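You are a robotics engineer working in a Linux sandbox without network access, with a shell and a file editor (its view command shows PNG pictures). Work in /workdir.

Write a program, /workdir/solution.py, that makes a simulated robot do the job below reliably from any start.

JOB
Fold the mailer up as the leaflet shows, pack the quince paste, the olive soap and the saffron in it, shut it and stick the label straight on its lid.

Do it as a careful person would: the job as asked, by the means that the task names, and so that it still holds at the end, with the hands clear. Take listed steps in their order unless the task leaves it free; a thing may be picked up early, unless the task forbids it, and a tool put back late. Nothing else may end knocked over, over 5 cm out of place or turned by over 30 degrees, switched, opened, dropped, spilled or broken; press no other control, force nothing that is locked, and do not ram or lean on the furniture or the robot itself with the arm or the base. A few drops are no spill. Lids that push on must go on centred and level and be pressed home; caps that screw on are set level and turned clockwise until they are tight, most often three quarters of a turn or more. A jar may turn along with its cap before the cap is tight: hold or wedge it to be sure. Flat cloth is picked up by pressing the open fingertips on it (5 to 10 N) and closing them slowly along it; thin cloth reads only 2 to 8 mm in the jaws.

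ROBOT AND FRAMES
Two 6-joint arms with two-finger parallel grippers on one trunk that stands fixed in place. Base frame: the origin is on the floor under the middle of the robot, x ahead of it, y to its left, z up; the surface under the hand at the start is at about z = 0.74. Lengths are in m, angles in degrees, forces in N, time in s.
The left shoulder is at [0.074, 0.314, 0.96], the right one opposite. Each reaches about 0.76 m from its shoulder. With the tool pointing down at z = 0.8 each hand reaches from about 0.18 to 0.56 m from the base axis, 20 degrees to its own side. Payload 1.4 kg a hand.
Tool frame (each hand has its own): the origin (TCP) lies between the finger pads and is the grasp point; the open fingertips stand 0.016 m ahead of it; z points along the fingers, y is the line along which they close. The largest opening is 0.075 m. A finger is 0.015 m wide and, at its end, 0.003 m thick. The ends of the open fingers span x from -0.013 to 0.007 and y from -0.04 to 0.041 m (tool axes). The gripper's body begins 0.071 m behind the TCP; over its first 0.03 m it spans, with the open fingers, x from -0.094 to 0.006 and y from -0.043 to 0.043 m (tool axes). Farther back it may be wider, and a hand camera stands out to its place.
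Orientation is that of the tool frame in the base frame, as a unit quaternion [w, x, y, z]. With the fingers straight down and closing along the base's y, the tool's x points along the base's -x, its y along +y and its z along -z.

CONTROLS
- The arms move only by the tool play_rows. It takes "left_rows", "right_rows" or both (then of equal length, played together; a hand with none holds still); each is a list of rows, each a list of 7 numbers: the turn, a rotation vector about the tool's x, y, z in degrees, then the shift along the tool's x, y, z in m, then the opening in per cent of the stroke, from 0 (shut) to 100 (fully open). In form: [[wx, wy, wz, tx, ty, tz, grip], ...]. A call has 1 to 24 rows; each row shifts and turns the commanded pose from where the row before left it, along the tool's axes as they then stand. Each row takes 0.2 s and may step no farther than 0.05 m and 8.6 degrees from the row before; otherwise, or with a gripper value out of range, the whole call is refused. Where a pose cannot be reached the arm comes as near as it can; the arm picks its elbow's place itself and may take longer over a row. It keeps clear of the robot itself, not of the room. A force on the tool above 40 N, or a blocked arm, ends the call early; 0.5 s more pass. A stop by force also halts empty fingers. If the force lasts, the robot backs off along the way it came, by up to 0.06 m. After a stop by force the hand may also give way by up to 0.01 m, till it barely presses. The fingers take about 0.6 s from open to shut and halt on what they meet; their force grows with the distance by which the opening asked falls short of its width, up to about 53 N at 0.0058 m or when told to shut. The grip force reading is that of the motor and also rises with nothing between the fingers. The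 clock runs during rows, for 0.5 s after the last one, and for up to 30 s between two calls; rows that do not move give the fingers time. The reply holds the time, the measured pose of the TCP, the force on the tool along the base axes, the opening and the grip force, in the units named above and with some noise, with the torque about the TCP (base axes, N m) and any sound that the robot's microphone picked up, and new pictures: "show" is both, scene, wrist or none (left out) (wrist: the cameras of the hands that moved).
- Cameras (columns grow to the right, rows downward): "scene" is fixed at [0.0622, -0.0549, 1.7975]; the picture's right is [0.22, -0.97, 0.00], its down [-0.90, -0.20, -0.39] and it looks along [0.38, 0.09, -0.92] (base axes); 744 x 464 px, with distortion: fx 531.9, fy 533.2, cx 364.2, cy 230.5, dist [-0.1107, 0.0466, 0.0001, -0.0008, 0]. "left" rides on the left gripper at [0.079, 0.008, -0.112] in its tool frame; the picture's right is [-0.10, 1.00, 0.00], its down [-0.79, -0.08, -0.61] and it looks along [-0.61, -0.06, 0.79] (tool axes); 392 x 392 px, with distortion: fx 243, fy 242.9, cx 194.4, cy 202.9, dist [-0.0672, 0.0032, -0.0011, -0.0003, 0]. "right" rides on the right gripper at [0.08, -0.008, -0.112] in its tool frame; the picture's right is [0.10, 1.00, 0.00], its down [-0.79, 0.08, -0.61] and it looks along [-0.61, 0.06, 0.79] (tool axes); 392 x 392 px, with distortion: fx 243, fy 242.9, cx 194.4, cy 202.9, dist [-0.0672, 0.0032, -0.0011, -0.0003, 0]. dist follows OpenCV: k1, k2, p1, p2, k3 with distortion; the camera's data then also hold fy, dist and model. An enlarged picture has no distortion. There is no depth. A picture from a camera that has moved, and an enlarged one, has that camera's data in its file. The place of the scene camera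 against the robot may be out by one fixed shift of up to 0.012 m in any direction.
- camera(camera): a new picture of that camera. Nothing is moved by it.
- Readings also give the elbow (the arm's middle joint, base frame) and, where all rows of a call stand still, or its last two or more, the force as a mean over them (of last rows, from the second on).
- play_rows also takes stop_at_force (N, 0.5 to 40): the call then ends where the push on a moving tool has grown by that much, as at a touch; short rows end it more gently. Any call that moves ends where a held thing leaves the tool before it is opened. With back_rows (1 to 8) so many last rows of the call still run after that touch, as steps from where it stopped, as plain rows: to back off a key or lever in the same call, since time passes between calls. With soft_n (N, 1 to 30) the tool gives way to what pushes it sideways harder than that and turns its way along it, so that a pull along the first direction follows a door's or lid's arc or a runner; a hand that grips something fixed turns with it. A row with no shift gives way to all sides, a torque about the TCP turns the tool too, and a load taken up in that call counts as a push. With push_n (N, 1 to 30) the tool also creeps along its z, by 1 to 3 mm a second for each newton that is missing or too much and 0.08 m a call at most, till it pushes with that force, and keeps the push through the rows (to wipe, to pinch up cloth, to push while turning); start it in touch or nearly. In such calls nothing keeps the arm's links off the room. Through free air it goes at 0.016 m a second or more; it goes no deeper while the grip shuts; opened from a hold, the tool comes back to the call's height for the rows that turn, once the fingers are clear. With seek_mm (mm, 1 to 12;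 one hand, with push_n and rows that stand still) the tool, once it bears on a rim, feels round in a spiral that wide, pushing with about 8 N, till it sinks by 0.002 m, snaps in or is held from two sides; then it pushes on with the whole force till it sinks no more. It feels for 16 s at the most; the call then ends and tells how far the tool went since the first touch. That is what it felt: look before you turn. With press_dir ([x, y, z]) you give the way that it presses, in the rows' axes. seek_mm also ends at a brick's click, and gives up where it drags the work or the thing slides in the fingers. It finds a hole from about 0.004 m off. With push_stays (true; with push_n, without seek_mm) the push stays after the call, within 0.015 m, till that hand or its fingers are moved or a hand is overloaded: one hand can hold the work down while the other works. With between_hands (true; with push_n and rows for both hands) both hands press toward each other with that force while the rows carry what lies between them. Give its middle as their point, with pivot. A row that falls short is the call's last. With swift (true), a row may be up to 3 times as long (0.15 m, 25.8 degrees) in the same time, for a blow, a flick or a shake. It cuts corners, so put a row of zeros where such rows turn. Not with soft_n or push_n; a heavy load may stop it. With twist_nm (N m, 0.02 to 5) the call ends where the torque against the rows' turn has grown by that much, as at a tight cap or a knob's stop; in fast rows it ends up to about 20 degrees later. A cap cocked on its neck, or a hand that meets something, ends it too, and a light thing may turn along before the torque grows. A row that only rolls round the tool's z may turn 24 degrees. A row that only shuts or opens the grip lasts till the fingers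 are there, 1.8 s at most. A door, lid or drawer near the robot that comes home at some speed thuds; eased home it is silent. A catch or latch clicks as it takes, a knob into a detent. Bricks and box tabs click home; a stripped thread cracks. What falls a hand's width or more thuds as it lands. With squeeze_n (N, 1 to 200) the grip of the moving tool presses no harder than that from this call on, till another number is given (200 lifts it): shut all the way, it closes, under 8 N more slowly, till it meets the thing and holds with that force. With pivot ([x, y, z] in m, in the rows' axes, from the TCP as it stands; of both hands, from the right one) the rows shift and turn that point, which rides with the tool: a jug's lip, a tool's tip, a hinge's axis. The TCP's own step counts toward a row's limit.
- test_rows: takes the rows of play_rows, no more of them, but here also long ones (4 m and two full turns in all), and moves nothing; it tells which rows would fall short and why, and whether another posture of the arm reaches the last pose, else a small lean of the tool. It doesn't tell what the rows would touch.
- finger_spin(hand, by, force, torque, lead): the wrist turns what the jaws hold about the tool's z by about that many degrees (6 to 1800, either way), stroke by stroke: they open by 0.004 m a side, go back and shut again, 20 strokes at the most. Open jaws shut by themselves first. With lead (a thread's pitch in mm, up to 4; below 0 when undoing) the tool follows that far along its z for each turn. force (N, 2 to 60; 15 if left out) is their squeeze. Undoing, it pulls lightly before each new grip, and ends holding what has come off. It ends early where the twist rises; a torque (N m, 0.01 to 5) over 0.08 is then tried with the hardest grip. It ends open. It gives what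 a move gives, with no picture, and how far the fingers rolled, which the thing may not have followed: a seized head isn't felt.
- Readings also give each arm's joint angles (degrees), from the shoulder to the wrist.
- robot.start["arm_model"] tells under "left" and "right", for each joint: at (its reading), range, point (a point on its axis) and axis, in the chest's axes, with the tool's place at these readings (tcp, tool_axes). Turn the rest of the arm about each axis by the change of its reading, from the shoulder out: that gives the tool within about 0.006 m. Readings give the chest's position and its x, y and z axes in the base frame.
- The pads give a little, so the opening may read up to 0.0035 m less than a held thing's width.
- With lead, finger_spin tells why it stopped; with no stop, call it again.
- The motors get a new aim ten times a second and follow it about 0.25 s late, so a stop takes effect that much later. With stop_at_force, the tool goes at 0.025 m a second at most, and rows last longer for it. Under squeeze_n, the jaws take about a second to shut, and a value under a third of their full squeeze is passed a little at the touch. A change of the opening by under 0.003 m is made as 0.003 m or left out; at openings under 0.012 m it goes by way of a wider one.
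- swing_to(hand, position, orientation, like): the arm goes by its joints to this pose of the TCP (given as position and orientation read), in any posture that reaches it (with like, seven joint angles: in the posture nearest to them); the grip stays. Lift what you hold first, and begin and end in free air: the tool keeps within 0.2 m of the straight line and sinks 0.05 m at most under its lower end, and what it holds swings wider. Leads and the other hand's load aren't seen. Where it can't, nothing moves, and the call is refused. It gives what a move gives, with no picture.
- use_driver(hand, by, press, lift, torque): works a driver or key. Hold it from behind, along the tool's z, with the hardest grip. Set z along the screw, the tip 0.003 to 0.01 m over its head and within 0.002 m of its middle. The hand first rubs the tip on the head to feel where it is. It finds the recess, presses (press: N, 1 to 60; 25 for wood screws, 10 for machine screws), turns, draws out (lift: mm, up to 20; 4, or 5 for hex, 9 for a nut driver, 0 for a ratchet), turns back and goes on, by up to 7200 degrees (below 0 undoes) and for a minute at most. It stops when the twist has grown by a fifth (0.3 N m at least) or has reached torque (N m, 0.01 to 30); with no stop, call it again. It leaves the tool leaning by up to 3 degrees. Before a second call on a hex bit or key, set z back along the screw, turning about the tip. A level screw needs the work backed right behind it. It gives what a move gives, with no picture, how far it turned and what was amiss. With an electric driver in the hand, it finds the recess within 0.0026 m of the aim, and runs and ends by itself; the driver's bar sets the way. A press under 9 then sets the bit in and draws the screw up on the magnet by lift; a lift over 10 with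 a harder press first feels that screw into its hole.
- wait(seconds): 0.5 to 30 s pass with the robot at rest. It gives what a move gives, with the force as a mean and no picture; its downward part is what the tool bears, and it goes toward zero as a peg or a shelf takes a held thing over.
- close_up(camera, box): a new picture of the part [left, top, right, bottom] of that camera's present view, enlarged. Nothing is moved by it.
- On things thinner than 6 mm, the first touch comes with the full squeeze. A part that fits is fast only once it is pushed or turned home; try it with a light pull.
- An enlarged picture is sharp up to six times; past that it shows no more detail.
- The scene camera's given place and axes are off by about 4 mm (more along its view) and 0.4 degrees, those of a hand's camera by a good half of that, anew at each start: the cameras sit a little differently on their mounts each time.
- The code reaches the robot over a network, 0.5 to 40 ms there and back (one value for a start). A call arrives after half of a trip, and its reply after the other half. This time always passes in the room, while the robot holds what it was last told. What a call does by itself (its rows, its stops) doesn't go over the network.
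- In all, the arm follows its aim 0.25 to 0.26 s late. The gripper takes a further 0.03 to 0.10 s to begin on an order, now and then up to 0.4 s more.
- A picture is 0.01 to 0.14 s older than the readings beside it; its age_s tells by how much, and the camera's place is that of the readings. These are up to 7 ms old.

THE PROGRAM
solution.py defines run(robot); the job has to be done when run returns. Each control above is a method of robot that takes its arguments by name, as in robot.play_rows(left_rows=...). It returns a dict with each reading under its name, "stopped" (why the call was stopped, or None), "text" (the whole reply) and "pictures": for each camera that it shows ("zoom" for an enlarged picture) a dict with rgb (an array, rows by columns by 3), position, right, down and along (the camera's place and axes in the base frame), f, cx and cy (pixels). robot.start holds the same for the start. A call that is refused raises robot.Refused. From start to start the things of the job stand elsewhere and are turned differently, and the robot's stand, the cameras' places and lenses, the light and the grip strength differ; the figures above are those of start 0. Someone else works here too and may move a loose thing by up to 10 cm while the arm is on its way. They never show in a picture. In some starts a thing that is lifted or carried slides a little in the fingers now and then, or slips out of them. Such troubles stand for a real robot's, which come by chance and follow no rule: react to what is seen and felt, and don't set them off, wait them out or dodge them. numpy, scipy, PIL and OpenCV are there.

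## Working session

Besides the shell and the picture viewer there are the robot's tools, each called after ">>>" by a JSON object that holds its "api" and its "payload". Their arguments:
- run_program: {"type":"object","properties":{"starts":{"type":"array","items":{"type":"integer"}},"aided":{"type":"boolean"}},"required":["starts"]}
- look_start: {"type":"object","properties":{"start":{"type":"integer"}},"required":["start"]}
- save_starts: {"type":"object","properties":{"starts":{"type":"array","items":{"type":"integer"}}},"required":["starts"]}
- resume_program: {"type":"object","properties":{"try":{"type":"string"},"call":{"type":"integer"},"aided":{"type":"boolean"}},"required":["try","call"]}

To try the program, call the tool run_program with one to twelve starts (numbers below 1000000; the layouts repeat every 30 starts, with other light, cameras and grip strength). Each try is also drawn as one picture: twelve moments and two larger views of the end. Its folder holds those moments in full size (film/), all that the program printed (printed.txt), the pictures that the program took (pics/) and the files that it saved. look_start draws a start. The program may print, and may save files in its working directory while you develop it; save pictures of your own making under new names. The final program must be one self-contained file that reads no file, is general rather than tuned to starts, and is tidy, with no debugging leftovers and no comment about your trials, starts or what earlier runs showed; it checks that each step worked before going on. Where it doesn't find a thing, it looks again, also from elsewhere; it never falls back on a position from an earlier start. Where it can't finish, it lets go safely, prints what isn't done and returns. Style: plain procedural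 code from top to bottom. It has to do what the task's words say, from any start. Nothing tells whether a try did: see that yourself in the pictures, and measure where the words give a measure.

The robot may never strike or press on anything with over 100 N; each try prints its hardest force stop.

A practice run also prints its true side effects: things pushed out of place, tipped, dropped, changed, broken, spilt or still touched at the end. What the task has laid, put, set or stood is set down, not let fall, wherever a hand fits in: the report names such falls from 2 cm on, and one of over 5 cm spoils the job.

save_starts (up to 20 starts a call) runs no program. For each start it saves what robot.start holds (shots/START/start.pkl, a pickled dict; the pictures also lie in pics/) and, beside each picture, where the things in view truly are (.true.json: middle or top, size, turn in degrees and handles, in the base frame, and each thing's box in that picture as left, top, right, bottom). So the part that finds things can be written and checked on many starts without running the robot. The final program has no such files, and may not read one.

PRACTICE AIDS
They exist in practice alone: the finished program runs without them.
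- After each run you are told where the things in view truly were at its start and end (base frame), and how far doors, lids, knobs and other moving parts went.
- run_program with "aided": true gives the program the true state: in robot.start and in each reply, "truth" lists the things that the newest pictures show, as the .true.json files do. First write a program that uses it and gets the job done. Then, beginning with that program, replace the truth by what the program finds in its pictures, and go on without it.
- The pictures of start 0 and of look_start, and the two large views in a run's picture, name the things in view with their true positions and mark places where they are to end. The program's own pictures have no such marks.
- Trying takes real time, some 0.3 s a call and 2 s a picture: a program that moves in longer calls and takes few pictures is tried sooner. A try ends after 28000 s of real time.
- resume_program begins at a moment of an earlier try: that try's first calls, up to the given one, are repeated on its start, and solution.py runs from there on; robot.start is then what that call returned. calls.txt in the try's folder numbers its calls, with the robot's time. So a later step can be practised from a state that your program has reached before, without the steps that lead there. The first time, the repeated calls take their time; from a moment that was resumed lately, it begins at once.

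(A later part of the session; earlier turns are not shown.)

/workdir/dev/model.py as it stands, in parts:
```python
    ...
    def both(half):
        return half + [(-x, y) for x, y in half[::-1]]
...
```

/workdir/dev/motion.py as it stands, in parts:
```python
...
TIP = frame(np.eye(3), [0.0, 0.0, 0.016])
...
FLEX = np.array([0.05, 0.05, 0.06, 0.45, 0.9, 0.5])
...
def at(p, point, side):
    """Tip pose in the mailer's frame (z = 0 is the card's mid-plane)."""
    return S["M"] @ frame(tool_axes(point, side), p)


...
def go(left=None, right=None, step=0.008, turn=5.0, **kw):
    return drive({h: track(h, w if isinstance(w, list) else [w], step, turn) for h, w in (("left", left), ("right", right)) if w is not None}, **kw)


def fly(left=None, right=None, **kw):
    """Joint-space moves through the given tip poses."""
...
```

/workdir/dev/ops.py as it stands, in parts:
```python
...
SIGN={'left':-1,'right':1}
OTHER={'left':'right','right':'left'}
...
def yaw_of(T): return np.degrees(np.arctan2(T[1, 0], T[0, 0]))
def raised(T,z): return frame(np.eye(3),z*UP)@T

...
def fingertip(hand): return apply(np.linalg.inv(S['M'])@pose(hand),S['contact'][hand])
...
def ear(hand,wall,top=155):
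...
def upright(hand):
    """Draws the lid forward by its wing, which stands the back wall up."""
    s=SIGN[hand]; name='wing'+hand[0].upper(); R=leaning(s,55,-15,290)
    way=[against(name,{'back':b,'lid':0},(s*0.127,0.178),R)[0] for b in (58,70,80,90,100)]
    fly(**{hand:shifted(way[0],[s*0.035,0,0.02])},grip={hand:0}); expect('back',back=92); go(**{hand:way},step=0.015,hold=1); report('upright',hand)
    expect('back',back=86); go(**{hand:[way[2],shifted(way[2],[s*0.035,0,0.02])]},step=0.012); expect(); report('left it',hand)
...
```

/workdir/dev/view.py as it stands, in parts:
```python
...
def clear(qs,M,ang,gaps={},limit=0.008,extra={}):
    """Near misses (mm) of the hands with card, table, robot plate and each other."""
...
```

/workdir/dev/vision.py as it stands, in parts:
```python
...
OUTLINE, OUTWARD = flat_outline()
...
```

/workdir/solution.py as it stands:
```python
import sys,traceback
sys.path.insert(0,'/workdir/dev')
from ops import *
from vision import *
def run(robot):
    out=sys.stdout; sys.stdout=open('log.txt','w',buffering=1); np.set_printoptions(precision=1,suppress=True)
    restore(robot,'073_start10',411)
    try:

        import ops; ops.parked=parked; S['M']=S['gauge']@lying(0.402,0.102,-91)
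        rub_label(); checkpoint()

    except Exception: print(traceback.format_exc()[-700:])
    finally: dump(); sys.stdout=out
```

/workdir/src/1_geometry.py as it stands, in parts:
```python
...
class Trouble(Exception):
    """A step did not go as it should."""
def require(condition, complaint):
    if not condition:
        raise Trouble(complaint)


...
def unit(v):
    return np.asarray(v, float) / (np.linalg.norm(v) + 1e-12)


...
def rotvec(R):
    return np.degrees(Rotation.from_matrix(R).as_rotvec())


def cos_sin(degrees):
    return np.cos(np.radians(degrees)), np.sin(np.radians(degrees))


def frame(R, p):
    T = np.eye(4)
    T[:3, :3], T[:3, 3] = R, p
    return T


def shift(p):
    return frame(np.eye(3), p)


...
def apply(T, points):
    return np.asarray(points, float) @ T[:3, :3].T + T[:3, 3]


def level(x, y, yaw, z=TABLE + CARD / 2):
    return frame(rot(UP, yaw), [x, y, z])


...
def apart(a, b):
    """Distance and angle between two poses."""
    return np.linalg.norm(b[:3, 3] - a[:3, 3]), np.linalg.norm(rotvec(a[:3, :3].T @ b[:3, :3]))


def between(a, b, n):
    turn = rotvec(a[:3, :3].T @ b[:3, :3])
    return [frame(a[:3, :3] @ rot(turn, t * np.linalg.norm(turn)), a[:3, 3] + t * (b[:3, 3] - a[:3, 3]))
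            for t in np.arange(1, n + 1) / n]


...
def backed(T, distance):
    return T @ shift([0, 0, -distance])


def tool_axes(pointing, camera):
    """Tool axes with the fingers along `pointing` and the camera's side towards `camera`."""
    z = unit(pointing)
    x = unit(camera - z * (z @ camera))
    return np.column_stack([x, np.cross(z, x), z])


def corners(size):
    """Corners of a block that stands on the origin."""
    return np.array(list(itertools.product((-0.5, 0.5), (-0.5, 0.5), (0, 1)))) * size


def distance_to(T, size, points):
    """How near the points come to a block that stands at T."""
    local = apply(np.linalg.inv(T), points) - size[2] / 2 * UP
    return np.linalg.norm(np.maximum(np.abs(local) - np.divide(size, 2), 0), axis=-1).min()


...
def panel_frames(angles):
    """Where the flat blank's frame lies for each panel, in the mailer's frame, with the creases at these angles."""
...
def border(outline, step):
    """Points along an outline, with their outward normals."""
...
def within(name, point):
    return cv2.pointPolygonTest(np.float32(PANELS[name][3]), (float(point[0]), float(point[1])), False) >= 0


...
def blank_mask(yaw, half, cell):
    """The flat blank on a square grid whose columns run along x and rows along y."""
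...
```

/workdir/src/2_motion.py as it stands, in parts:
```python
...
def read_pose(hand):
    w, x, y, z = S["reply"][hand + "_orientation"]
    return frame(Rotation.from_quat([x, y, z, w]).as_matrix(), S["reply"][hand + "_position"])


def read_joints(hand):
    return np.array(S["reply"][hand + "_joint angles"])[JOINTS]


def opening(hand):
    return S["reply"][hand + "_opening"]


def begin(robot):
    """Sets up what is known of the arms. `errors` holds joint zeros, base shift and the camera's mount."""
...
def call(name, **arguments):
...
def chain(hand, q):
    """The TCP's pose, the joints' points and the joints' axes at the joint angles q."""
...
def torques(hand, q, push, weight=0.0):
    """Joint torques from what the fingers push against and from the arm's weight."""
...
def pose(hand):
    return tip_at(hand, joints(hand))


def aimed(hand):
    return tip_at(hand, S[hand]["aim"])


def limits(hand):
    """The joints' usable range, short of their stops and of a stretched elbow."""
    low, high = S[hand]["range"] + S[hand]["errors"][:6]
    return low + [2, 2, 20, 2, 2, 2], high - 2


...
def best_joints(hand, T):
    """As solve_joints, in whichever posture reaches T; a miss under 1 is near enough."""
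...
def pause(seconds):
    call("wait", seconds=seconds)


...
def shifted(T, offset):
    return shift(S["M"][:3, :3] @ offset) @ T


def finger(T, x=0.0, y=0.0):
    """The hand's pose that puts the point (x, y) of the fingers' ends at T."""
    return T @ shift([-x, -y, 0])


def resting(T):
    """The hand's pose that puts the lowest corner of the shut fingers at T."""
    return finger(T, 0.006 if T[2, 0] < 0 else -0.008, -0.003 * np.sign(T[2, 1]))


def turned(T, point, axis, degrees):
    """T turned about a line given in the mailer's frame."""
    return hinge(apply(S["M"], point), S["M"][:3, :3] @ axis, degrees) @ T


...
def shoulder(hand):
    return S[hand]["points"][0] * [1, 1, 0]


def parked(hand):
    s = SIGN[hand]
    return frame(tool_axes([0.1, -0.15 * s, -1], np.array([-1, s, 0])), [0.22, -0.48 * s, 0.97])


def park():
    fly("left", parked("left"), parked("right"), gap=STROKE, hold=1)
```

```bash
cd /workdir/src && cat > 3_vision.py <<'E'
# ---------------------------------------------------------------- pictures

def project(pic, points):
    d = np.asarray(points, float) - pic["position"]
    z = np.maximum(d @ pic["along"], 1e-3)
    x, y = d @ pic["right"] / z, d @ pic["down"] / z
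    if "dist" in pic:
        k1, k2, p1, p2, k3 = pic["dist"]
        r2 = np.minimum(x * x + y * y, 2.5)
        k = 1 + r2 * (k1 + r2 * (k2 + r2 * k3))
        x, y = x * k + 2 * p1 * x * y + p2 * (r2 + 2 * x * x), y * k + p1 * (r2 + 2 * y * y) + 2 * p2 * x * y
    return np.stack([pic["cx"] + pic["f"] * x, pic["cy"] + pic.get("fy", pic["f"]) * y], -1)


def small_move(x):
    return frame(Rotation.from_rotvec(x[:3]).as_matrix(), x[3:6])


def camera_frame(pic):
    axes = np.column_stack([pic["right"], pic["down"], pic["along"]])
    return frame(Rotation.from_matrix(axes).as_matrix(), pic["position"])


def placed(pic, C):
    return {**pic, "right": C[:3, 0], "down": C[:3, 1], "along": C[:3, 2], "position": C[:3, 3]}


def snapshot(camera, box=None):
    """A new picture with its log colours, its camera put where the calibration says it stands."""
    if box is None:
        pic = call("camera", camera=camera)["pictures"][camera]
    else:
        pic = call("close_up", camera=camera, box=[float(v) for v in box])["pictures"]["zoom"]
    pic = {**pic, "log": np.log(cv2.GaussianBlur(np.float32(pic["rgb"]), (0, 0), 0.7) + 4), "camera": camera}
    if camera == "scene":
        return placed(pic, S["scene"]["correction"] @ camera_frame(pic))
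    pic.update(read=read_joints(camera), mount=np.linalg.inv(read_pose(camera) @ TIP) @ camera_frame(pic))
    return placed(pic, pose(camera) @ pic["mount"] @ small_move(S[camera]["errors"][9:]))


def scene_of(points, margin=0.02):
    """An enlarged scene picture that holds these points."""
    whole = placed(S["scene"], S["scene"]["correction"] @ camera_frame(S["scene"]))
    px = project(whole, points)
    size = np.array(whole["rgb"].shape[1::-1], float)
    half = size / 2 * np.clip(((np.ptp(px, axis=0) + 2 * margin * whole["f"]) / size).max(), 1 / 6, 1)
    middle = np.clip((px.min(0) + px.max(0)) / 2, half, size - half)
    return snapshot("scene", np.r_[middle - half, middle + half])


def sample(image, px):
    px = np.asarray(px, np.float32)
    rows = px.reshape(-1, px.shape[-2], 2)
    values = cv2.remap(image, rows[..., 0], rows[..., 1], cv2.INTER_LINEAR, borderValue=(np.nan,) * 3)
    return values.reshape(px.shape[:-1] + image.shape[2:])


def from_above(pic, centre, half, z, cell):
    """Log colours of the plane z on a square grid whose columns run along x and rows along y, and that grid."""
    ticks = np.arange(-half, half + cell / 2, cell)
    x, y = np.meshgrid(centre[0] + ticks, centre[1] + ticks)
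    grid = np.stack([x, y, np.full_like(x, z)], -1)
    ahead = (grid - pic["position"]) @ pic["along"] > 0.02
    return np.where(ahead[..., None], sample(pic["log"], project(pic, grid)), np.nan), grid


def warmth(log):
    """Near zero on the robot and on paper, more on the card, most on the wood."""
    return log[..., 0] - log[..., 2]


def viewing(hand, target, lean=(0.1, 0.0), roll=0, distance=0.39):
    """A pose from which the hand's camera sees the target; lean is along and across the arm's line."""
    out = np.r_[target[:2], 0] - shoulder(hand)
    along = lean[0] + max(0.0, 2.6 * (np.linalg.norm(out) - 0.42))
    R = tool_axes(along * unit(out) + lean[1] * SIGN[hand] * np.cross(UP, unit(out)) - UP,
                  rot(UP, SIGN[hand] * roll) @ -out)
    return frame(R, target - R @ (np.array([0.08, 0, -0.128]) + distance * np.array([-0.4, 0, 0.92])))


# ---------------------------------------------------------------- the flat blank, and calibrating on it

FINGERTIPS = np.array([(0.006, 0.0393, -0.0003), (0.006, -0.0393, -0.0003)])
ARM_PRIOR = np.r_[[3.0] * 6, [0.015] * 3, [0.004] * 3, 0.0015, 0.0015, 0.0025]
VIEWS = [((0.1, 0.0), 0), ((0.35, 0.4), 60), ((0.45, 0.0), -70), ((0.1, 0.5), 15), ((0.5, -0.1), 75), ((0.3, 0.3), -40)]


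def match_blank(pic, centre, reach, yaws, cell=0.004):
    """The flat blank's likeliest pose within reach of centre (or None), and the card's warmth."""
    log, grid = from_above(pic, centre, 0.32 + reach, TABLE + CARD, cell)
    warm = warmth(log)
    lit = np.nan_to_num(log[..., 0]) > np.percentile(pic["log"][..., 0], 75) - 1.0
    counts, edges = np.histogram(warm[lit], np.arange(-0.5, 2.5, 0.02))
    counts = cv2.GaussianBlur(np.float32(counts)[None], (0, 0), 2)[0]
    peaks = [edges[i] + 0.01 for i in range(len(counts))
             if counts[i] == counts[max(i - 5, 0):i + 6].max() > 0.04 * counts.max()]
    best, found = 0.0, (None, None)
    for card in peaks:
        like = np.where(lit, np.exp(-((warm - card) / 0.13) ** 2), 0)
        wood = np.where(lit, np.clip((warm - card - 0.12) / 0.12, 0, 1), 0)
        for yaw in yaws if wood.sum() > 0.1 * lit.sum() else ():
            inside = blank_mask(yaw, 0.32, cell)
            ring = cv2.dilate(inside, np.ones((13, 13), np.uint8)) - inside
            score = cv2.matchTemplate(np.float32(like - wood), np.float32(inside) - ring, cv2.TM_CCORR)
            _, peak, _, (col, row) = cv2.minMaxLoc(score / (inside.sum() + ring.sum()))
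            if peak > best:
                best, found = peak, (level(*grid[row + len(ring) // 2, col + len(ring) // 2, :2], yaw), card)
    return found


def outline_edges(pic, M, card, span):
    """Where the blank's cut edge shows within span pixels of its place: points, pixel normals and pixels."""
    px = project(pic, apply(M, OUTLINE))
    along = project(pic, apply(M, OUTLINE + 0.001 * np.cross(UP, OUTWARD))) - px
    normal = along[:, ::-1] * [-1, 1] / (np.linalg.norm(along, axis=1)[:, None] + 1e-9)
    steps = np.arange(-span - 2, span + 2.01, 0.5)
    log = sample(pic["log"], px[:, None] + steps[None, :, None] * normal[:, None])
    warm, lit = warmth(log), log[..., 0] > np.percentile(pic["log"][..., 0], 75) - 1.0
    like = np.exp(-((warm - card) / 0.16) ** 2) * lit
    score = np.nan_to_num(np.clip(like[:, :-6] - like[:, 6:], 0, 1) * (warm[:, 6:] > warm[:, :-6]) * lit[:, 6:])
    weight = score ** 4 * (np.abs(np.arange(score.shape[1]) - score.argmax(1)[:, None]) < 5)
    offset = weight @ steps[3:-3] / (weight.sum(1) + 1e-9)
    seen = (score.max(1) > 0.4) & ((apply(M, OUTLINE) - pic["position"]) @ pic["along"] > 0.05)
    return OUTLINE[seen], normal[seen], (px + offset[:, None] * normal)[seen]


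def misfit(pic, M, edges):
    points, normal, px = edges
    return ((project(pic, apply(M, points)) - px) * normal).sum(1)


def fit_blank(pic, M, card, spans, tilt):
    """The blank's pose refined on its outline, or None; the camera's attitude may be out by `tilt` radians."""
    x, prior = np.zeros(6), np.array([tilt, tilt, 0.2, 0.05, 0.05, 0.2 * tilt])
    for span in spans:
        edges = outline_edges(pic, M @ small_move(x), card, span)
        if len(edges[0]) < 40:
            return None
        x = least_squares(lambda x: np.r_[misfit(pic, M @ small_move(x), edges), x / prior], x,
                          loss="cauchy", f_scale=max(span / 6, 0.6), x_scale=prior).x
    M = M @ small_move(x)
    shown = sample(pic["log"], project(pic, apply(M, OUTLINE)))[:, 0] > np.percentile(pic["log"][..., 0], 75) - 0.8
    return M if (np.abs(misfit(pic, M, edges)) < 1.2).sum() > 0.6 * max(shown.sum(), 80) else None


def spot_blank(tilt):
    """The flat blank's pose as the scene camera shows it; an arm that may hide it is moved."""
    table = np.array([(x, y, TABLE) for x in (0.15, 0.78) for y in (-0.3, 0.45)])
    for height in (0.0, 0.1, -0.1):
        if height:
            fly("left", *(raised(parked(hand), height) for hand in HANDS), hold=1)
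        M, card = match_blank(scene_of(table, 0), (0.43, 0.08), 0.24, range(0, 360, 6))
        seen = None if M is None else fit_blank(scene_of(apply(M, OUTLINE)), M, card, (16, 8, 4, 3), tilt)
        if seen is not None:
            return seen
    raise Trouble("the flat mailer is not to be seen")


def find_blank():
    """Looks for the flat blank and tells whether it lies where it was thought to."""
    before, seen = S["M"], spot_blank(0.002)
    S["M"] = level(*seen[:2, 3], yaw_of(seen))
    return np.all(np.less(apart(before, S["M"]), (0.002, 0.7)))


def fingertip_pixels(pictures, expected):
    """The open fingers' ends in a hand's pictures, where they alone stay dark; None if they aren't clear."""
    grey = np.float32(np.percentile([pic["rgb"][..., 0] for pic in pictures], 75, axis=0))
    found = []
    for u, v in expected:
        patch = cv2.resize(cv2.getRectSubPix(grey, (41, 41), (float(u), float(v) + 6)), None, fx=4, fy=4)
        dark, light = np.percentile(patch, [5, 70])
        _, parts = cv2.connectedComponents(np.uint8(patch < (dark + light) / 2))
        rows, cols = np.nonzero(parts == np.bincount(parts[-1], minlength=2)[1:].argmax() + 1)
        if light < 1.8 * dark or not len(rows) or rows.min() == 0:
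            return None
        found.append((u + (cols[rows < rows.min() + 12].mean() - 81.5) / 4, v + 6 + (rows.min() - 81.5) / 4))
    return np.array(found)


def calibrate(hand):
    """Fits the arm's errors to its sightings of the blank, and tells how badly each of them agrees."""
    arm, first = S[hand], S[hand]["sightings"][0][0]
    tips = fingertip_pixels([s[0] for s in arm["sightings"]], project(placed(first, first["mount"]), FINGERTIPS))
    flexed = [pic["read"] + FLEX * torques(hand, pic["read"], NO_FORCE, 1.0) for pic, _, _ in arm["sightings"]]

    def residuals(x):
        out = [x / ARM_PRIOR]
        for q, (pic, seen, M) in zip(flexed, arm["sightings"]):
            C = shift(x[6:9]) @ chain(hand, q + x[:6])[0] @ TIP @ pic["mount"] @ small_move(x[9:])
            D = np.linalg.inv(M) @ C @ np.linalg.inv(camera_frame(pic)) @ seen
            out += [D[:3, 3] / 0.001, rotvec(D[:3, :3]) / 0.25]
        if tips is not None:
            out.append(np.ravel(project(placed(first, first["mount"] @ small_move(x[9:])), FINGERTIPS) - tips) / 0.7)
        return np.concatenate(out)
    fit = least_squares(residuals, arm["errors"], x_scale=ARM_PRIOR)
    arm.update(aim=arm["aim"] + fit.x[:6] - arm["errors"][:6], errors=fit.x)
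    return np.abs(fit.fun[15:15 + 6 * len(flexed)]).reshape(-1, 6).max(1)


def sight(hand, views):
    """Calibrates an arm on views of the flat blank; views of a blank that has moved meanwhile are taken again."""
    sightings, kept = S[hand]["sightings"], len(S[hand]["sightings"])
    for _ in range(3):
        for lean, roll in views:
            T = viewing(hand, apply(S["M"], 0.03 * Y), lean, roll)
            if best_joints(hand, T)[1] > 1:
                continue
            fly(hand, T, gap=STROKE, hold=1)
            pic = snapshot(hand)
            M, card = match_blank(pic, S["M"][:2, 3], 0.06, yaw_of(S["M"]) + np.arange(-9, 10, 3))
            seen = None if M is None else fit_blank(pic, M, card, (24, 16, 10, 6, 3, 3), 0.08)
            if seen is not None:
                sightings.append((pic, seen, S["M"]))
                calibrate(hand)
        fly(hand, parked(hand), hold=1)
        if not find_blank():
            del sightings[kept:]
        elif len(sightings) >= kept + 2:
            break
        else:
            views = VIEWS
    require(len(sightings) >= 2, f"the {hand} camera doesn't show the mailer")
    while (misses := calibrate(hand)).max() > 5 and len(sightings) > 2:
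        sightings.pop(misses.argmax())


def survey():
    """Takes the flat blank for the measure of all things: the scene camera and both arms are set by it."""
    park()
    seen = spot_blank(0.01)
    S["M"] = level(*seen[:2, 3], yaw_of(seen))
    S["scene"]["correction"] = S["M"] @ np.linalg.inv(seen)
    for hand in HANDS:
        sight(hand, VIEWS[:3])


# ---------------------------------------------------------------- the cartons and the label

HEIGHTS = {**dict.fromkeys(CARTONS, TABLE), "label": TABLE + 0.075}
FEEDER = shift([0, 0.041, -0.075])


def ramp(value, low, high):
    return np.clip((np.nan_to_num(value, nan=low) - low) / (high - low), 0, 1)


def likeness(name, log, pic):
    """How much these log colours look like the thing's, from 0 to 1."""
    wood = pic["log"][::4, ::4][warmth(pic["log"][::4, ::4]) > 0.55]
    wood = np.median(wood, axis=0) if len(wood) else np.array([5.0, 4.65, 4.2])
    red, yellow, light = log[..., 0] - log[..., 1], log[..., 1] - log[..., 2], log[..., 0] - wood[0]
    if name == "quince paste":
        return ramp(yellow - wood[1] + wood[2], 0.15, 0.3) * ramp(red, 0.2, 0.3) * ramp(light, -0.9, -0.6)
    if name == "olive soap":
        return ramp(yellow - red, 0.3, 0.45) * ramp(-red, -0.1, 0.0) * ramp(light, -1.8, -1.4)
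    if name == "saffron":
        return ramp(red - yellow, 0.1, 0.3) * ramp(red, 0.5, 0.65) * ramp(light, -1.4, -1.0)
    grey = ramp(-warmth(log), -0.4, -0.25)
    return grey * (ramp(light, -0.1, 0.15) if name == "label" else ramp(-light, 0.1, 0.4))


def filled(shape, px):
    """A mask of the pixels' convex hull."""
    return cv2.fillConvexPoly(np.zeros(shape, np.uint8), cv2.convexHull(np.int32(np.clip(px, -4e3, 4e3) * 16)), 1, shift=4)


def climb(score, x, steps, rounds):
    """Raises score(x) by trying each number up and down by its step, and halves the steps `rounds` times."""
    x, best = np.array(x, float), score(x)
    for scale in 0.5 ** np.arange(rounds):
        for _ in range(8):
            before = best
            for move in np.vstack([np.diag(steps), -np.diag(steps)]) * scale:
                if (value := score(x + move)) > best:
                    x, best = x + move, value
            if best == before:
                break
    return x, best


def match_thing(name, pic, centre, reach, foot, cell=0.003):
    """The thing's likeliest pose within reach of centre, or None."""
    log, grid = from_above(pic, centre, reach + 0.12, foot + 0.8 * SIZES[name][2], cell)
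    like = cv2.morphologyEx(np.float32(likeness(name, log, pic)), cv2.MORPH_CLOSE, np.ones((3, 3)))
    best, found, n = 0.3, None, round(0.12 / cell)
    for yaw in range(0, 360 if name == "label" else 180, 12):
        def mask(thing, T=np.eye(4)):
            return filled((2 * n + 1,) * 2, apply(level(0, 0, yaw) @ T, corners(SIZES[thing]))[:, :2] / cell + n)
        inside = mask(name)
        ring = cv2.dilate(inside, np.ones((11, 11), np.uint8)) - cv2.dilate(inside, np.ones((5, 5), np.uint8))
        score = cv2.matchTemplate(like, np.float32(inside / inside.sum() - 1.5 * ring / ring.sum()), cv2.TM_CCORR)
        if name == "label":
            dark = mask("feeder", FEEDER) * (1 - inside) - 0.3 * ring * (1 - mask("feeder", FEEDER))
            score *= cv2.matchTemplate(np.float32(likeness("feeder", log, pic)), np.float32(dark / np.maximum(dark, 0).sum()),
                                       cv2.TM_CCORR).clip(0)
        _, peak, _, (col, row) = cv2.minMaxLoc(score)
        if peak > best:
            best, found = peak, level(*grid[row + n, col + n, :2], yaw, foot)
    return found


def fit_thing(name, pic, T, least=0.75):
    """The thing's pose refined on its colour, or None if less than that share of it shows."""
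    block = corners(SIZES[name])
    width = int(np.ptp(project(pic, apply(T, block)), axis=0).max() / 10) | 1
    like = cv2.morphologyEx(np.float32(likeness(name, pic["log"], pic)), cv2.MORPH_CLOSE, np.ones((width, width)))

    def mask(x):
        return filled(like.shape, project(pic, apply(T @ level(*x, 0), block)))
    x, _ = climb(lambda x: cv2.mean(like - 0.45, m := mask(x))[0] * cv2.countNonZero(m), (0, 0, 0), (0.004, 0.004, 5), 5)
    px = project(pic, apply(T @ level(*x, 0), block))
    whole = np.all((px > -2) & (px < np.add(like.shape[::-1], 2)))
    return T @ level(*x, 0) if whole and cv2.mean(like, mask(x))[0] > least else None


def spot_thing(name, pic, centre, reach, foot=None, least=0.75):
    T = match_thing(name, pic, centre, reach, foot or HEIGHTS[name])
    return None if T is None else fit_thing(name, pic, T, least)


def look_from_above(name, centre, reach):
    """The thing's pose as the scene camera shows it, or None."""
    area = apply(shift([*centre, TABLE]), corners([2 * reach, 2 * reach, 0.08]))
    T = match_thing(name, scene_of(area, 0), centre, reach, HEIGHTS[name])
    return None if T is None else fit_thing(name, scene_of(apply(T, corners(SIZES[name])), 0.04), T)


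def find(name):
    """Finds a carton or the label with the scene camera, or else with the hands' cameras."""
    T = look_from_above(name, (0.47, 0.08), 0.56)
    stations = [("left", (0.4, 0.44)), ("right", (0.45, -0.25)), ("left", (0.58, 0.32)), ("right", (0.55, -0.1))]
    for hand, centre in stations[::1 if name in CARTONS[:2] else -1]:
        if T is not None:
            break
        fly(hand, viewing(hand, np.r_[centre, TABLE]), gap=STROKE, hold=1)
        T = spot_thing(name, snapshot(hand), centre, 0.28)
        fly(hand, parked(hand), hold=1)
    require(T is not None, f"the {name} is not to be seen")
    S["things"][name] = T
    if name == "label":
        S["things"]["feeder"] = T @ FEEDER
    return T


def find_leaflet():
    """Points on the table where the white leaflet begins, beyond the place of work."""
    pic = scene_of(apply(shift([0.7, 0.15, TABLE]), corners([0.3, 0.7, 0])), 0)
    log, grid = from_above(pic, (0.9, 0.15), 0.32, TABLE, 0.008)
    white = cv2.morphologyEx(np.uint8(likeness("label", log, pic) > 0.3), cv2.MORPH_OPEN, np.ones((2, 2)))
    return grid[(white > 0) & (grid[..., 0] < 0.8) & (grid[..., 1] > -0.05)]


E
cat > 5_goods.py <<'E'
# ---------------------------------------------------------------- handling the cartons

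PLATE = shift([0.057, 0, 0.845]), (0.2, 1.0, 0.05)
FINGER_SECTIONS = ((0, -.008, .003), (.015, -.018, .005), (.03, -.028, .007), (.045, -.042, .013), (.058, -.057, .018),
                   (.073, -.092, .024), (.105, -.094, .024))  # distance from the end, far edge, thickness


def hand_points(gap):
    fingers = [(x, s * (gap / 2 + thick), -d) for s in (1, -1) for d, edge, thick in FINGER_SECTIONS
               for x in np.linspace(edge, 0.006, 4)]
    camera = list(itertools.product((0.066, 0.104), (-0.022, 0.022), (-0.116, -0.152)))
    wrist = list(itertools.product((-0.075, -0.013), (-0.031, 0.031), (-0.16, -0.21)))
    return np.array(fingers + camera + wrist)


def fits(hand, T, gap, but=(), room=0.006):
    """Whether the hand reaches T with ease and keeps clear of the robot and of all things but some."""
    points = apply(T, hand_points(gap))
    others = [name for name in S["things"] if name not in but]
    if any(distance_to(S["things"][name], SIZES[name], points) < room for name in others):
        return False
    q, miss = best_joints(hand, T)
    low, high = limits(hand)
    return (miss < 0.1 and min(*(q - low), *(high - q)) > 2 and distance_to(*PLATE, points) > 0.02
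            and distance_to(*PLATE, chain(hand, q)[1][3:5]) > 0.065)


def carton_grip(bearing, lean):
    """The hand's pose in the frame of a carton's foot; it points along the bearing and leans back from it."""
    u, (c, s) = rot(UP, bearing) @ X, cos_sin(lean)
    return frame(tool_axes(s * u - c * UP, -u), 0.006 * s * u + (0.004 + 0.006 * s) * UP)


def width_of(name, bearing):
    return SIZES[name][1 - round(bearing / 90) % 2]


def can_grip(name, hand, C, bearing, lean, skew=0):
    T, gap = C @ carton_grip(bearing + skew, lean), min(width_of(name, bearing) + 0.022, STROKE)
    return all(fits(hand, raised(T, height), gap, but=[name]) for height in (0, 0.06, 0.12))


def packing_grip(name, C):
    """A grip (hand, bearing, lean) with which the carton at C goes into the mailer, or None."""
    hand, bearings, leans = ("right", (90, 270), (15, 8, 0)) if name == "saffron" else ("left", (0, 180), (28, 22, 35))
    grips = [(hand, bearing, lean) for lean in leans for bearing in bearings]
    return next((grip for grip in grips if can_grip(name, hand, C, *grip[1:])), None)


def any_grip(name, C):
    """Any grip (hand, bearing, lean, skew) on the carton at C, or None; the jaws turn it straight by the skew."""
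    hand = "right" if name == "saffron" else "left"
    bearings = (0, 180) if name == "quince paste" else (0, 180, 90, 270)
    grips = [(hand, b, lean, skew) for skew in (0, 15, -15, 25, -25) for lean in (20, 5, 35, 45, 55) for b in bearings]
    return next((grip for grip in grips if can_grip(name, hand, C, *grip[1:])), None)


def out_of_the_way(name, C):
    y = apply(C, corners(SIZES[name]))[:, 1]
    return y.max() < -0.14 if name == "saffron" else y.min() > 0.44


def waiting_place(name, hand, bearing, lean):
    """A free place beside the work where this grip can set the carton down, and from which it can be packed."""
    ys = (-0.21, -0.26, -0.31, -0.36, -0.41) if hand == "right" else (0.49, 0.52)
    spots = sorted(itertools.product(np.arange(0.38, 0.56, 0.02), ys), key=lambda p: abs(p[0] - 0.38) + abs(p[1]))
    others = [other for other in S["things"] if other != name]
    for (x, y), turn in itertools.product(spots, (0, -30, 30, -60, 60)):
        out = np.array([x, y, 0]) - shoulder(hand)
        C = level(x, y, np.degrees(np.arctan2(out[1], out[0])) + turn - bearing, TABLE)
        rim = apply(C, border(corners(SIZES[name])[[0, 4, 6, 2], :2], 0.01)[0])
        if (all(distance_to(S["things"][other], SIZES[other], rim) > 0.03 for other in others)
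                and out_of_the_way(name, C) and can_grip(name, hand, C, bearing, lean) and packing_grip(name, C)):
            return C
    raise Trouble(f"there is no room for the {name}")


def pick(name, hand, bearing, lean, skew=0):
    """Takes the carton up, unless a last look from close by shows it elsewhere; tells whether the hand holds it."""
    C, G, width = S["things"][name], carton_grip(bearing + skew, lean), width_of(name, bearing)
    fly(hand, [raised(C @ G, 0.12), raised(C @ G, 0.06)], gap=min(width + 0.025, STROKE), hold=1)
    seen = fit_thing(name, snapshot(hand), C, 0.6)
    if seen is not None and np.all(np.less(apart(C, seen), (0.015, 12))):
        go(hand, [raised(seen @ G, 0.025), seen @ G], step=0.012, hold=1)
        go(hand, seen @ G, gap=width - 0.004, squeeze_n=7, hold=3)
        if abs(opening(hand) - width) < 0.003:
            S["load"] = hand
            go(hand, raised(seen @ G, 0.11), step=0.02)
            return True
        go(hand, seen @ G, gap=min(width + 0.02, STROKE), hold=1)
    go(hand, raised(C @ G, 0.12), step=0.025)
    fly(hand, parked(hand), hold=1)
    return False


def set_down(hand, way, width):
    """Lowers the carton along the way and opens the jaws just wide enough to leave it."""
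    go(hand, way, step=0.004, hold=1)
    S["load"] = None
    go(hand, aimed(hand), gap=width + 0.006, hold=1)


def set_aside(name):
    """Moves a carton to where it can wait and be packed from; tells whether it could be gripped."""
    grip = any_grip(name, S["things"][name])
    if grip is None:
        return False
    hand, bearing, lean, _ = grip
    T = waiting_place(name, hand, bearing, lean) @ carton_grip(bearing, lean)
    if pick(name, *grip):
        fly(hand, raised(T, 0.11))
        go(hand, raised(T, 0.015), step=0.02)
        set_down(hand, T, width_of(name, bearing))
        go(hand, raised(T, 0.1), step=0.025)
        fly(hand, parked(hand), hold=1)
    find(name)
    return True


def clear_table():
    """Finds the cartons and the feeder, and moves those cartons that lie in the way of the folding."""
    for name in ("label", *CARTONS):
        find(name)
    for _ in range(8):
        astray = [name for name in CARTONS if not out_of_the_way(name, S["things"][name])]
        if not astray:
            return
        require(any(set_aside(name) for name in astray), f"the {astray[0]} can't be gripped")
    raise Trouble("the cartons stay in the way")


def stow(name, hand, bearing, lean, xs):
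    """Brings the carton in over the front wall, lowers it at the first of the xs and slides it to the last."""
    G = carton_grip(bearing, lean)

    def spot(x, height):
        turn, y = (90, 0.004) if hand == "left" else (180, 0.0)
        return S["M"] @ level(x, y, turn - bearing, CARD / 2 + height) @ G
    above = shifted(spot(xs[0], 0.085), -0.006 * Y)
    before = shifted(above, [SIGN[hand] * 0.03, -0.045, 0.01])
    aside = shifted(before, SIGN[hand] * 0.17 * X)
    fly(hand, aside)
    go(hand, [before, above, spot(xs[0], 0.02)], step=0.02)
    set_down(hand, [spot(xs[0], 0.002), spot(xs[-1], 0.002), spot(xs[-1], 0.0)], width_of(name, bearing))
    go(hand, [spot(xs[-1], 0.075), before, aside], step=0.025)
    fly(hand, parked(hand), hold=1)


def pack(name, xs):
    """Puts a carton into the mailer, its long side from front to back."""
    for _ in range(5):
        grip = packing_grip(name, find(name))
        if grip is None:
            require(set_aside(name), f"the {name} can't be gripped")
            continue
        see()
        if pick(name, *grip):
            stow(name, *grip, xs)
            del S["things"][name]
            return
    raise Trouble(f"the {name} could not be picked up")


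E
cat > 6_fold.py <<'E'
# ---------------------------------------------------------------- laying the blank out

WORK_PLACE = level(0.41, 0.10, 0)
ROOM = cv2.distanceTransform(1 - blank_mask(0, 0.4, 0.002), cv2.DIST_L2, 5) * 0.002
FINGERS = np.array([(x, y, -d) for d in np.arange(0, 0.07, 0.002) for x in np.linspace(0.006, -0.008 - 0.67 * d, 5)
                    for y in np.array([-1, 1]) * np.interp(d, [0, 0.03, 0.07], [0.003, 0.007, 0.022])])


def next_place(obstacles):
    """Where one stroke should take the blank: on towards the work place, and clear of the obstacles."""
    def cost(goal):
        cells = [apply(np.linalg.inv(M), obstacles)[:, 1::-1] / 0.002 + 200 for M in between(S["M"], goal, 5)]
        room = np.array([ROOM[tuple(np.int32(np.clip(c, 0, 400)).T)].min() for c in cells])
        distance, angle = apart(goal, WORK_PLACE)
        return 4 * np.maximum(0.025 - room, 0).sum() + distance + 0.002 * angle
    yaw = yaw_of(S["M"])
    turns = np.clip(-yaw, -48, 48) * np.array([1, 0.6, 0.3, 0])
    goals = [level(x, y, yaw + turn) for x in np.arange(0.38, 0.48, 0.015) for y in np.arange(0.0, 0.21, 0.02) for turn in turns]
    return min((goal for goal in goals if apart(S["M"], goal)[0] < 0.13), key=cost)


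def drag(goal, force=8):
    """Slides and turns the blank with one fingertip of each hand pressed on it."""
    start, turn = S["M"], yaw_of(np.linalg.inv(S["M"]) @ goal)
    down, ways = [], []
    for hand in HANDS:
        spot = start[:3, :3].T @ rot(UP, 12 - turn / 2) @ [0, -0.095 * SIGN[hand], CARD / 2]
        points = np.array([apply(M, spot) for M in [start, *between(start, goal, 8)]])
        out = (points - shoulder(hand)) * [1, 1, 0]
        lean = max(0.1, 3 * (np.linalg.norm(out, axis=1).max() - 0.44))
        R = tool_axes(lean * unit(out.mean(0)) + 0.1 * SIGN[hand] * Y - UP, -X)
        down.append(resting(frame(R, points[0])))
        ways.append([(resting(frame(R, b)), force * (0.55 * start[:3, :3].T @ unit(b - a) - UP))
                     for a, b in zip(points, points[1:])])
    fly("left", *(raised(T, 0.04) for T in down), gap=0.0)
    go("left", *([T, (T, -force * UP)] for T in down))
    go("left", *ways, step=0.012, hold=2)
    go("left", *([aimed(hand), raised(aimed(hand), 0.04)] for hand in HANDS), step=0.02)
    park()


def lay_out():
    """Brings the blank to the work place, its lid to the left, and refines the arms' calibration there."""
    rims = [apply(T, border(corners(SIZES[name])[[0, 4, 6, 2], :2], 0.01)[0]) for name, T in S["things"].items()]
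    obstacles = np.vstack([*rims, find_leaflet()])
    find_blank()
    for _ in range(14):
        goal = next_place(obstacles)
        if np.all(np.less(apart(S["M"], goal), (0.012, 5))):
            break
        drag(goal)
        find_blank()
    require(np.all(np.less(apart(S["M"], WORK_PLACE), (0.035, 10))), "the blank can't be brought to the work place")
    for hand in HANDS:
        sight(hand, VIEWS[3:])


# ---------------------------------------------------------------- the front and back walls

def home(hand):
    s = SIGN[hand]
    return frame(tool_axes([0.15, 0.3 * s, -1], -X), [0.32, 0.06 - 0.3 * s, 0.93])


def press(hand, spot, pointing, force, via=(0, -0.02, 0.06), camera=-X):
    """Holds the card down with the shut fingers."""
    T = resting(at(spot, pointing, camera))
    fly(hand, shifted(T, via), gap=0.0)
    go(hand, [raised(T, 0.01), T, (raised(T, -0.001), -force * UP)], step=0.015)


def unpress(hand, via=(0, -0.02, 0.07)):
    T = aimed(hand)
    go(hand, [T, raised(T, 0.012), shifted(T, via)], step=0.025)


def against(name, angles, spot, R):
    """The pose in which the shut fingers just touch the panel's outer face at spot, and the way into that face."""
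    F = panel_frames({**S["angles"], **angles})[name]
    points = FINGERS @ (F[:3, :3].T @ R).T + [*spot, 0]
    depth = max(p[2] for p in points if within(name, p)) + CARD / 2
    return S["M"] @ frame(R, apply(F, [*spot, -depth])), F[:3, 2]


def sweep(name, spot, keys, axes, step=8):
    """A way that pushes a panel round its crease; each key is its angle, the force and what `axes` takes."""
    keys, way = np.array(keys, float), []
    for a, b in zip(keys, keys[1:]):
        for angle, force, *attitude in np.linspace(a, b, int(abs(b[0] - a[0]) / step) + 2)[bool(way):]:
            T, inward = against(name, {name: angle}, spot, axes(*attitude))
            way.append((T, force * inward))
    return way


def break_crease(name, along, length, hand="left", angle=55):
    """Lifts a flat flap: one finger pins its crease, the other grips its edge, and the hand rolls over."""
    _, point, axis, _ = PANELS[name]
    out, crease = np.cross(UP, axis), point + along * X
    pointing, arm = -UP - 0.05 * out, S[hand]
    inner = -np.sign(tool_axes(pointing, -X)[:, 1] @ out)

    def astride(gap, height):
        return finger(at(crease + (gap / 2 - 0.0005) * out + height * UP, pointing, -X), x=-0.001)

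    def rolled(degrees):
        load = np.interp(degrees, [20, 45], [1, 0.55]) * (-22 * UP - out)
        return turned(astride(length, 0), crease - 0.002 * out, axis, degrees), load
    wide = min(length + 0.011, STROKE)
    fly(hand, astride(wide - 0.007, 0.03), gap=wide)
    arm["contact"] = np.array([-0.001, 0, 0])
    low = astride(wide - 0.007, 0)
    go(hand, [raised(low, 0.007), raised(low, 0.003), low, (low, -UP), (low, -12 * UP)])
    arm["contact"] = np.array([-0.001, inner * length / 4, 0])
    go(hand, (astride(length, 0), -14 * UP), gap=0.0, squeeze_n=8, hold=2)
    go(hand, rolled(0), squeeze_n=12, hold=2)
    arm["contact"] = np.array([-0.001, inner * (length / 2 + 0.002), 0])
    go(hand, [rolled(b) for b in (0, 3, 6, 9, 12, 14)])
    go(hand, [rolled(b) for b in (14, 14, 17, 20, 23, 26, 30, *np.linspace(35, angle, 4))], squeeze_n=18, hold=3)
    go(hand, turned(astride(length + 0.008, 0.003), crease, axis, angle), gap=STROKE, squeeze_n=200, hold=1)
    arm["contact"] = np.zeros(3)
    fly(hand, [turned(astride(length + 0.008, 0.05), crease, axis, angle / 2), parked(hand)], hold=1)


def fold(name, usual, least, action, tries=3):
    """Repeats the action till the crease is seen to rest at the least angle; `usual` is where it is looked for."""
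    for _ in range(tries):
        action()
        see({name: usual})
        if S["angles"][name] >= least:
            return
    raise Trouble(f"the {name} doesn't stay folded")


def lift_flaps():
    """Leaves the front wall and the tuck flap standing off the table, so that a finger can get under them."""
    fold("front", 22, 15, lambda: break_crease("front", -0.045, 0.0643), tries=5)
    fold("tuck", 20, 14, lambda: break_crease("tuck", 0.0, 0.0589), tries=5)


def behind_back(radius, angle, force, inward=0.0, steep=0.55):
    """The left fingers at this radius and angle from the back wall's crease, pushing round it."""
    r = rot(X, angle) @ Y
    return at([0.02, 0.054, 0] + radius * r, [0.4, -0.75, -steep], -X), force * np.cross(X, r) - inward * r


def raise_back():
    """Goes in under the tuck flap, lifts the lid, slides down to the back wall and pushes that up."""
    press("right", (-0.02, 0.025, CARD / 2), [0.4, 0.55, -0.75], 18)
    fly("left", raised(behind_back(0.245, 1.2, 0)[0], 0.04), gap=0.0)
    go("left", [behind_back(0.24, 1.5, 0), behind_back(0.22, 1.6, 0)])
    go("left", [behind_back(*key) for key in (
        (0.218, 4, 0.5, 0.5), (0.216, 12, 1.2, 1, 0.4), (0.21, 25, 1.3, 1, 0.25), (0.2, 42, 1.3, 1, 0.15),
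        (0.16, 42, 1.6, 0.5, 0.15), (0.12, 40, 2, 0.5, 0.15), (0.08, 36, 2.5, 1, 0.17), (0.054, 31, 3, 1, 0.22),
        (0.054, 45, 4, 1, 0.22), (0.054, 60, 4.5, 1, 0.3), (0.054, 80, 4.5, 1, 0.4), (0.054, 95, 4.5, 1, 0.5))], step=0.01)
    go("left", [behind_back(0.054, 78, 2, 0, 0.42), behind_back(0.054, 50, 0, 0, 0.33)], step=0.012)
    unpress("right", (0, -0.03, 0.02))


def crease_back():
    """Bends the back wall far over, so that it springs back to upright."""
    press("right", (-0.04, -0.03, CARD / 2), [0.45, 0.7, -0.63], 14, (0, -0.005, 0.02))
    go("left", [behind_back(*key) for key in ((0.054, 80, 2.5, 1, 0.4), (0.054, 100, 4.5, 1, 0.55), (0.055, 115, 4.5, 1, 0.8),
                                              (0.055, 125, 4.5, 1, 0.8), (0.055, 132, 4.5, 1, 0.8))])
    go("left", [behind_back(0.057, 138, 8, 1, 0.8), behind_back(0.057, 147, 16, -2, 0.9)], (aimed("right"), -6 * UP),
       step=0.004, hold=3)
    for force in (20, 24, 28):
        go("left", behind_back(0.057, 150, force, -3, 0.9), hold=5)
        if fingertip("left")[2] < 0.027:
            break
    pause(4)
    go("left", [behind_back(0.055, angle, force, 0, 0.7)
                for angle, force in ((140, 4), (125, 2), (110, 1), (95, 0), (80, 0), (70, 0))], step=0.012)
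    go("left", backed(aimed("left"), 0.08), step=0.03)
    unpress("right")
    fly("left", at([-0.1, 0.2, 0.27], [0.5, -0.2, -0.8], -X), home("right"), hold=1)


def fold_back_wall():
    raise_back()
    crease_back()
    see({"back": 82, "lid": 0, "tuck": 25})
    require(S["angles"]["back"] > 65, "the back wall doesn't stay up")


def push_front_wall(top=148):
    """Holds the floor down and bends the front wall far over, so that it springs back to upright."""
    def way(keys, step=8):
        return sweep("front", (0.05, -0.108), keys, lambda y, z: tool_axes([0.1, y, z], -X), step)
    start, steep, flat = S["angles"]["front"], (0.57, -0.82), (0.75, -0.66)
    fly("left", at([-0.1, -0.01, 0.24], [0.5, 0, -0.8], -X))
    press("left", (-0.035, 0.018, CARD / 2), [0.4, 0.08, -0.85], 22)
    rising = way([(start, 0, *steep), (start + 20, 3.5, *steep), (max(70, start + 30), 4.5, *steep), (133, 4.5, *flat)], 6)
    fly("right", shifted(rising[0][0], [0, -0.015, 0.05]), gap=0.0)
    go("right", [shifted(rising[0][0], -0.014 * Y), rising[0][0]], step=0.012)
    go("right", rising)
    go("right", way([(133, 4.5, *flat), (140, 9, *flat), (top, 18, *flat)], 4), (aimed("left"), -10 * UP), hold=3)
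    pause(3)
    go("right", way([(top, 14, *flat), (138, 4, *flat), (100, 0, *flat), (65, 0, *flat)], 15), step=0.012)
    go("right", backed(aimed("right"), 0.07), step=0.03)
    unpress("left", (0, -0.02, 0.1))
    fly("left", at([-0.13, -0.01, 0.26], [0.5, 0, -0.8], -X), home("right"), hold=1)


def fold_front_wall():
    fold("front", 84, 68, push_front_wall, tries=2)


# ---------------------------------------------------------------- holding and carrying the mailer

def standby(hand):
    s = SIGN[hand]
    return at([0.24 * s, -0.07, 0.15], [-0.4 * s, 0.15, -1], -Y)


def pinch(hand, x=0.055, lean=0.6, wall=86, height=0.036):
    """Takes hold of the front wall, which the hand will keep at the angle `wall` once the mailer is set down."""
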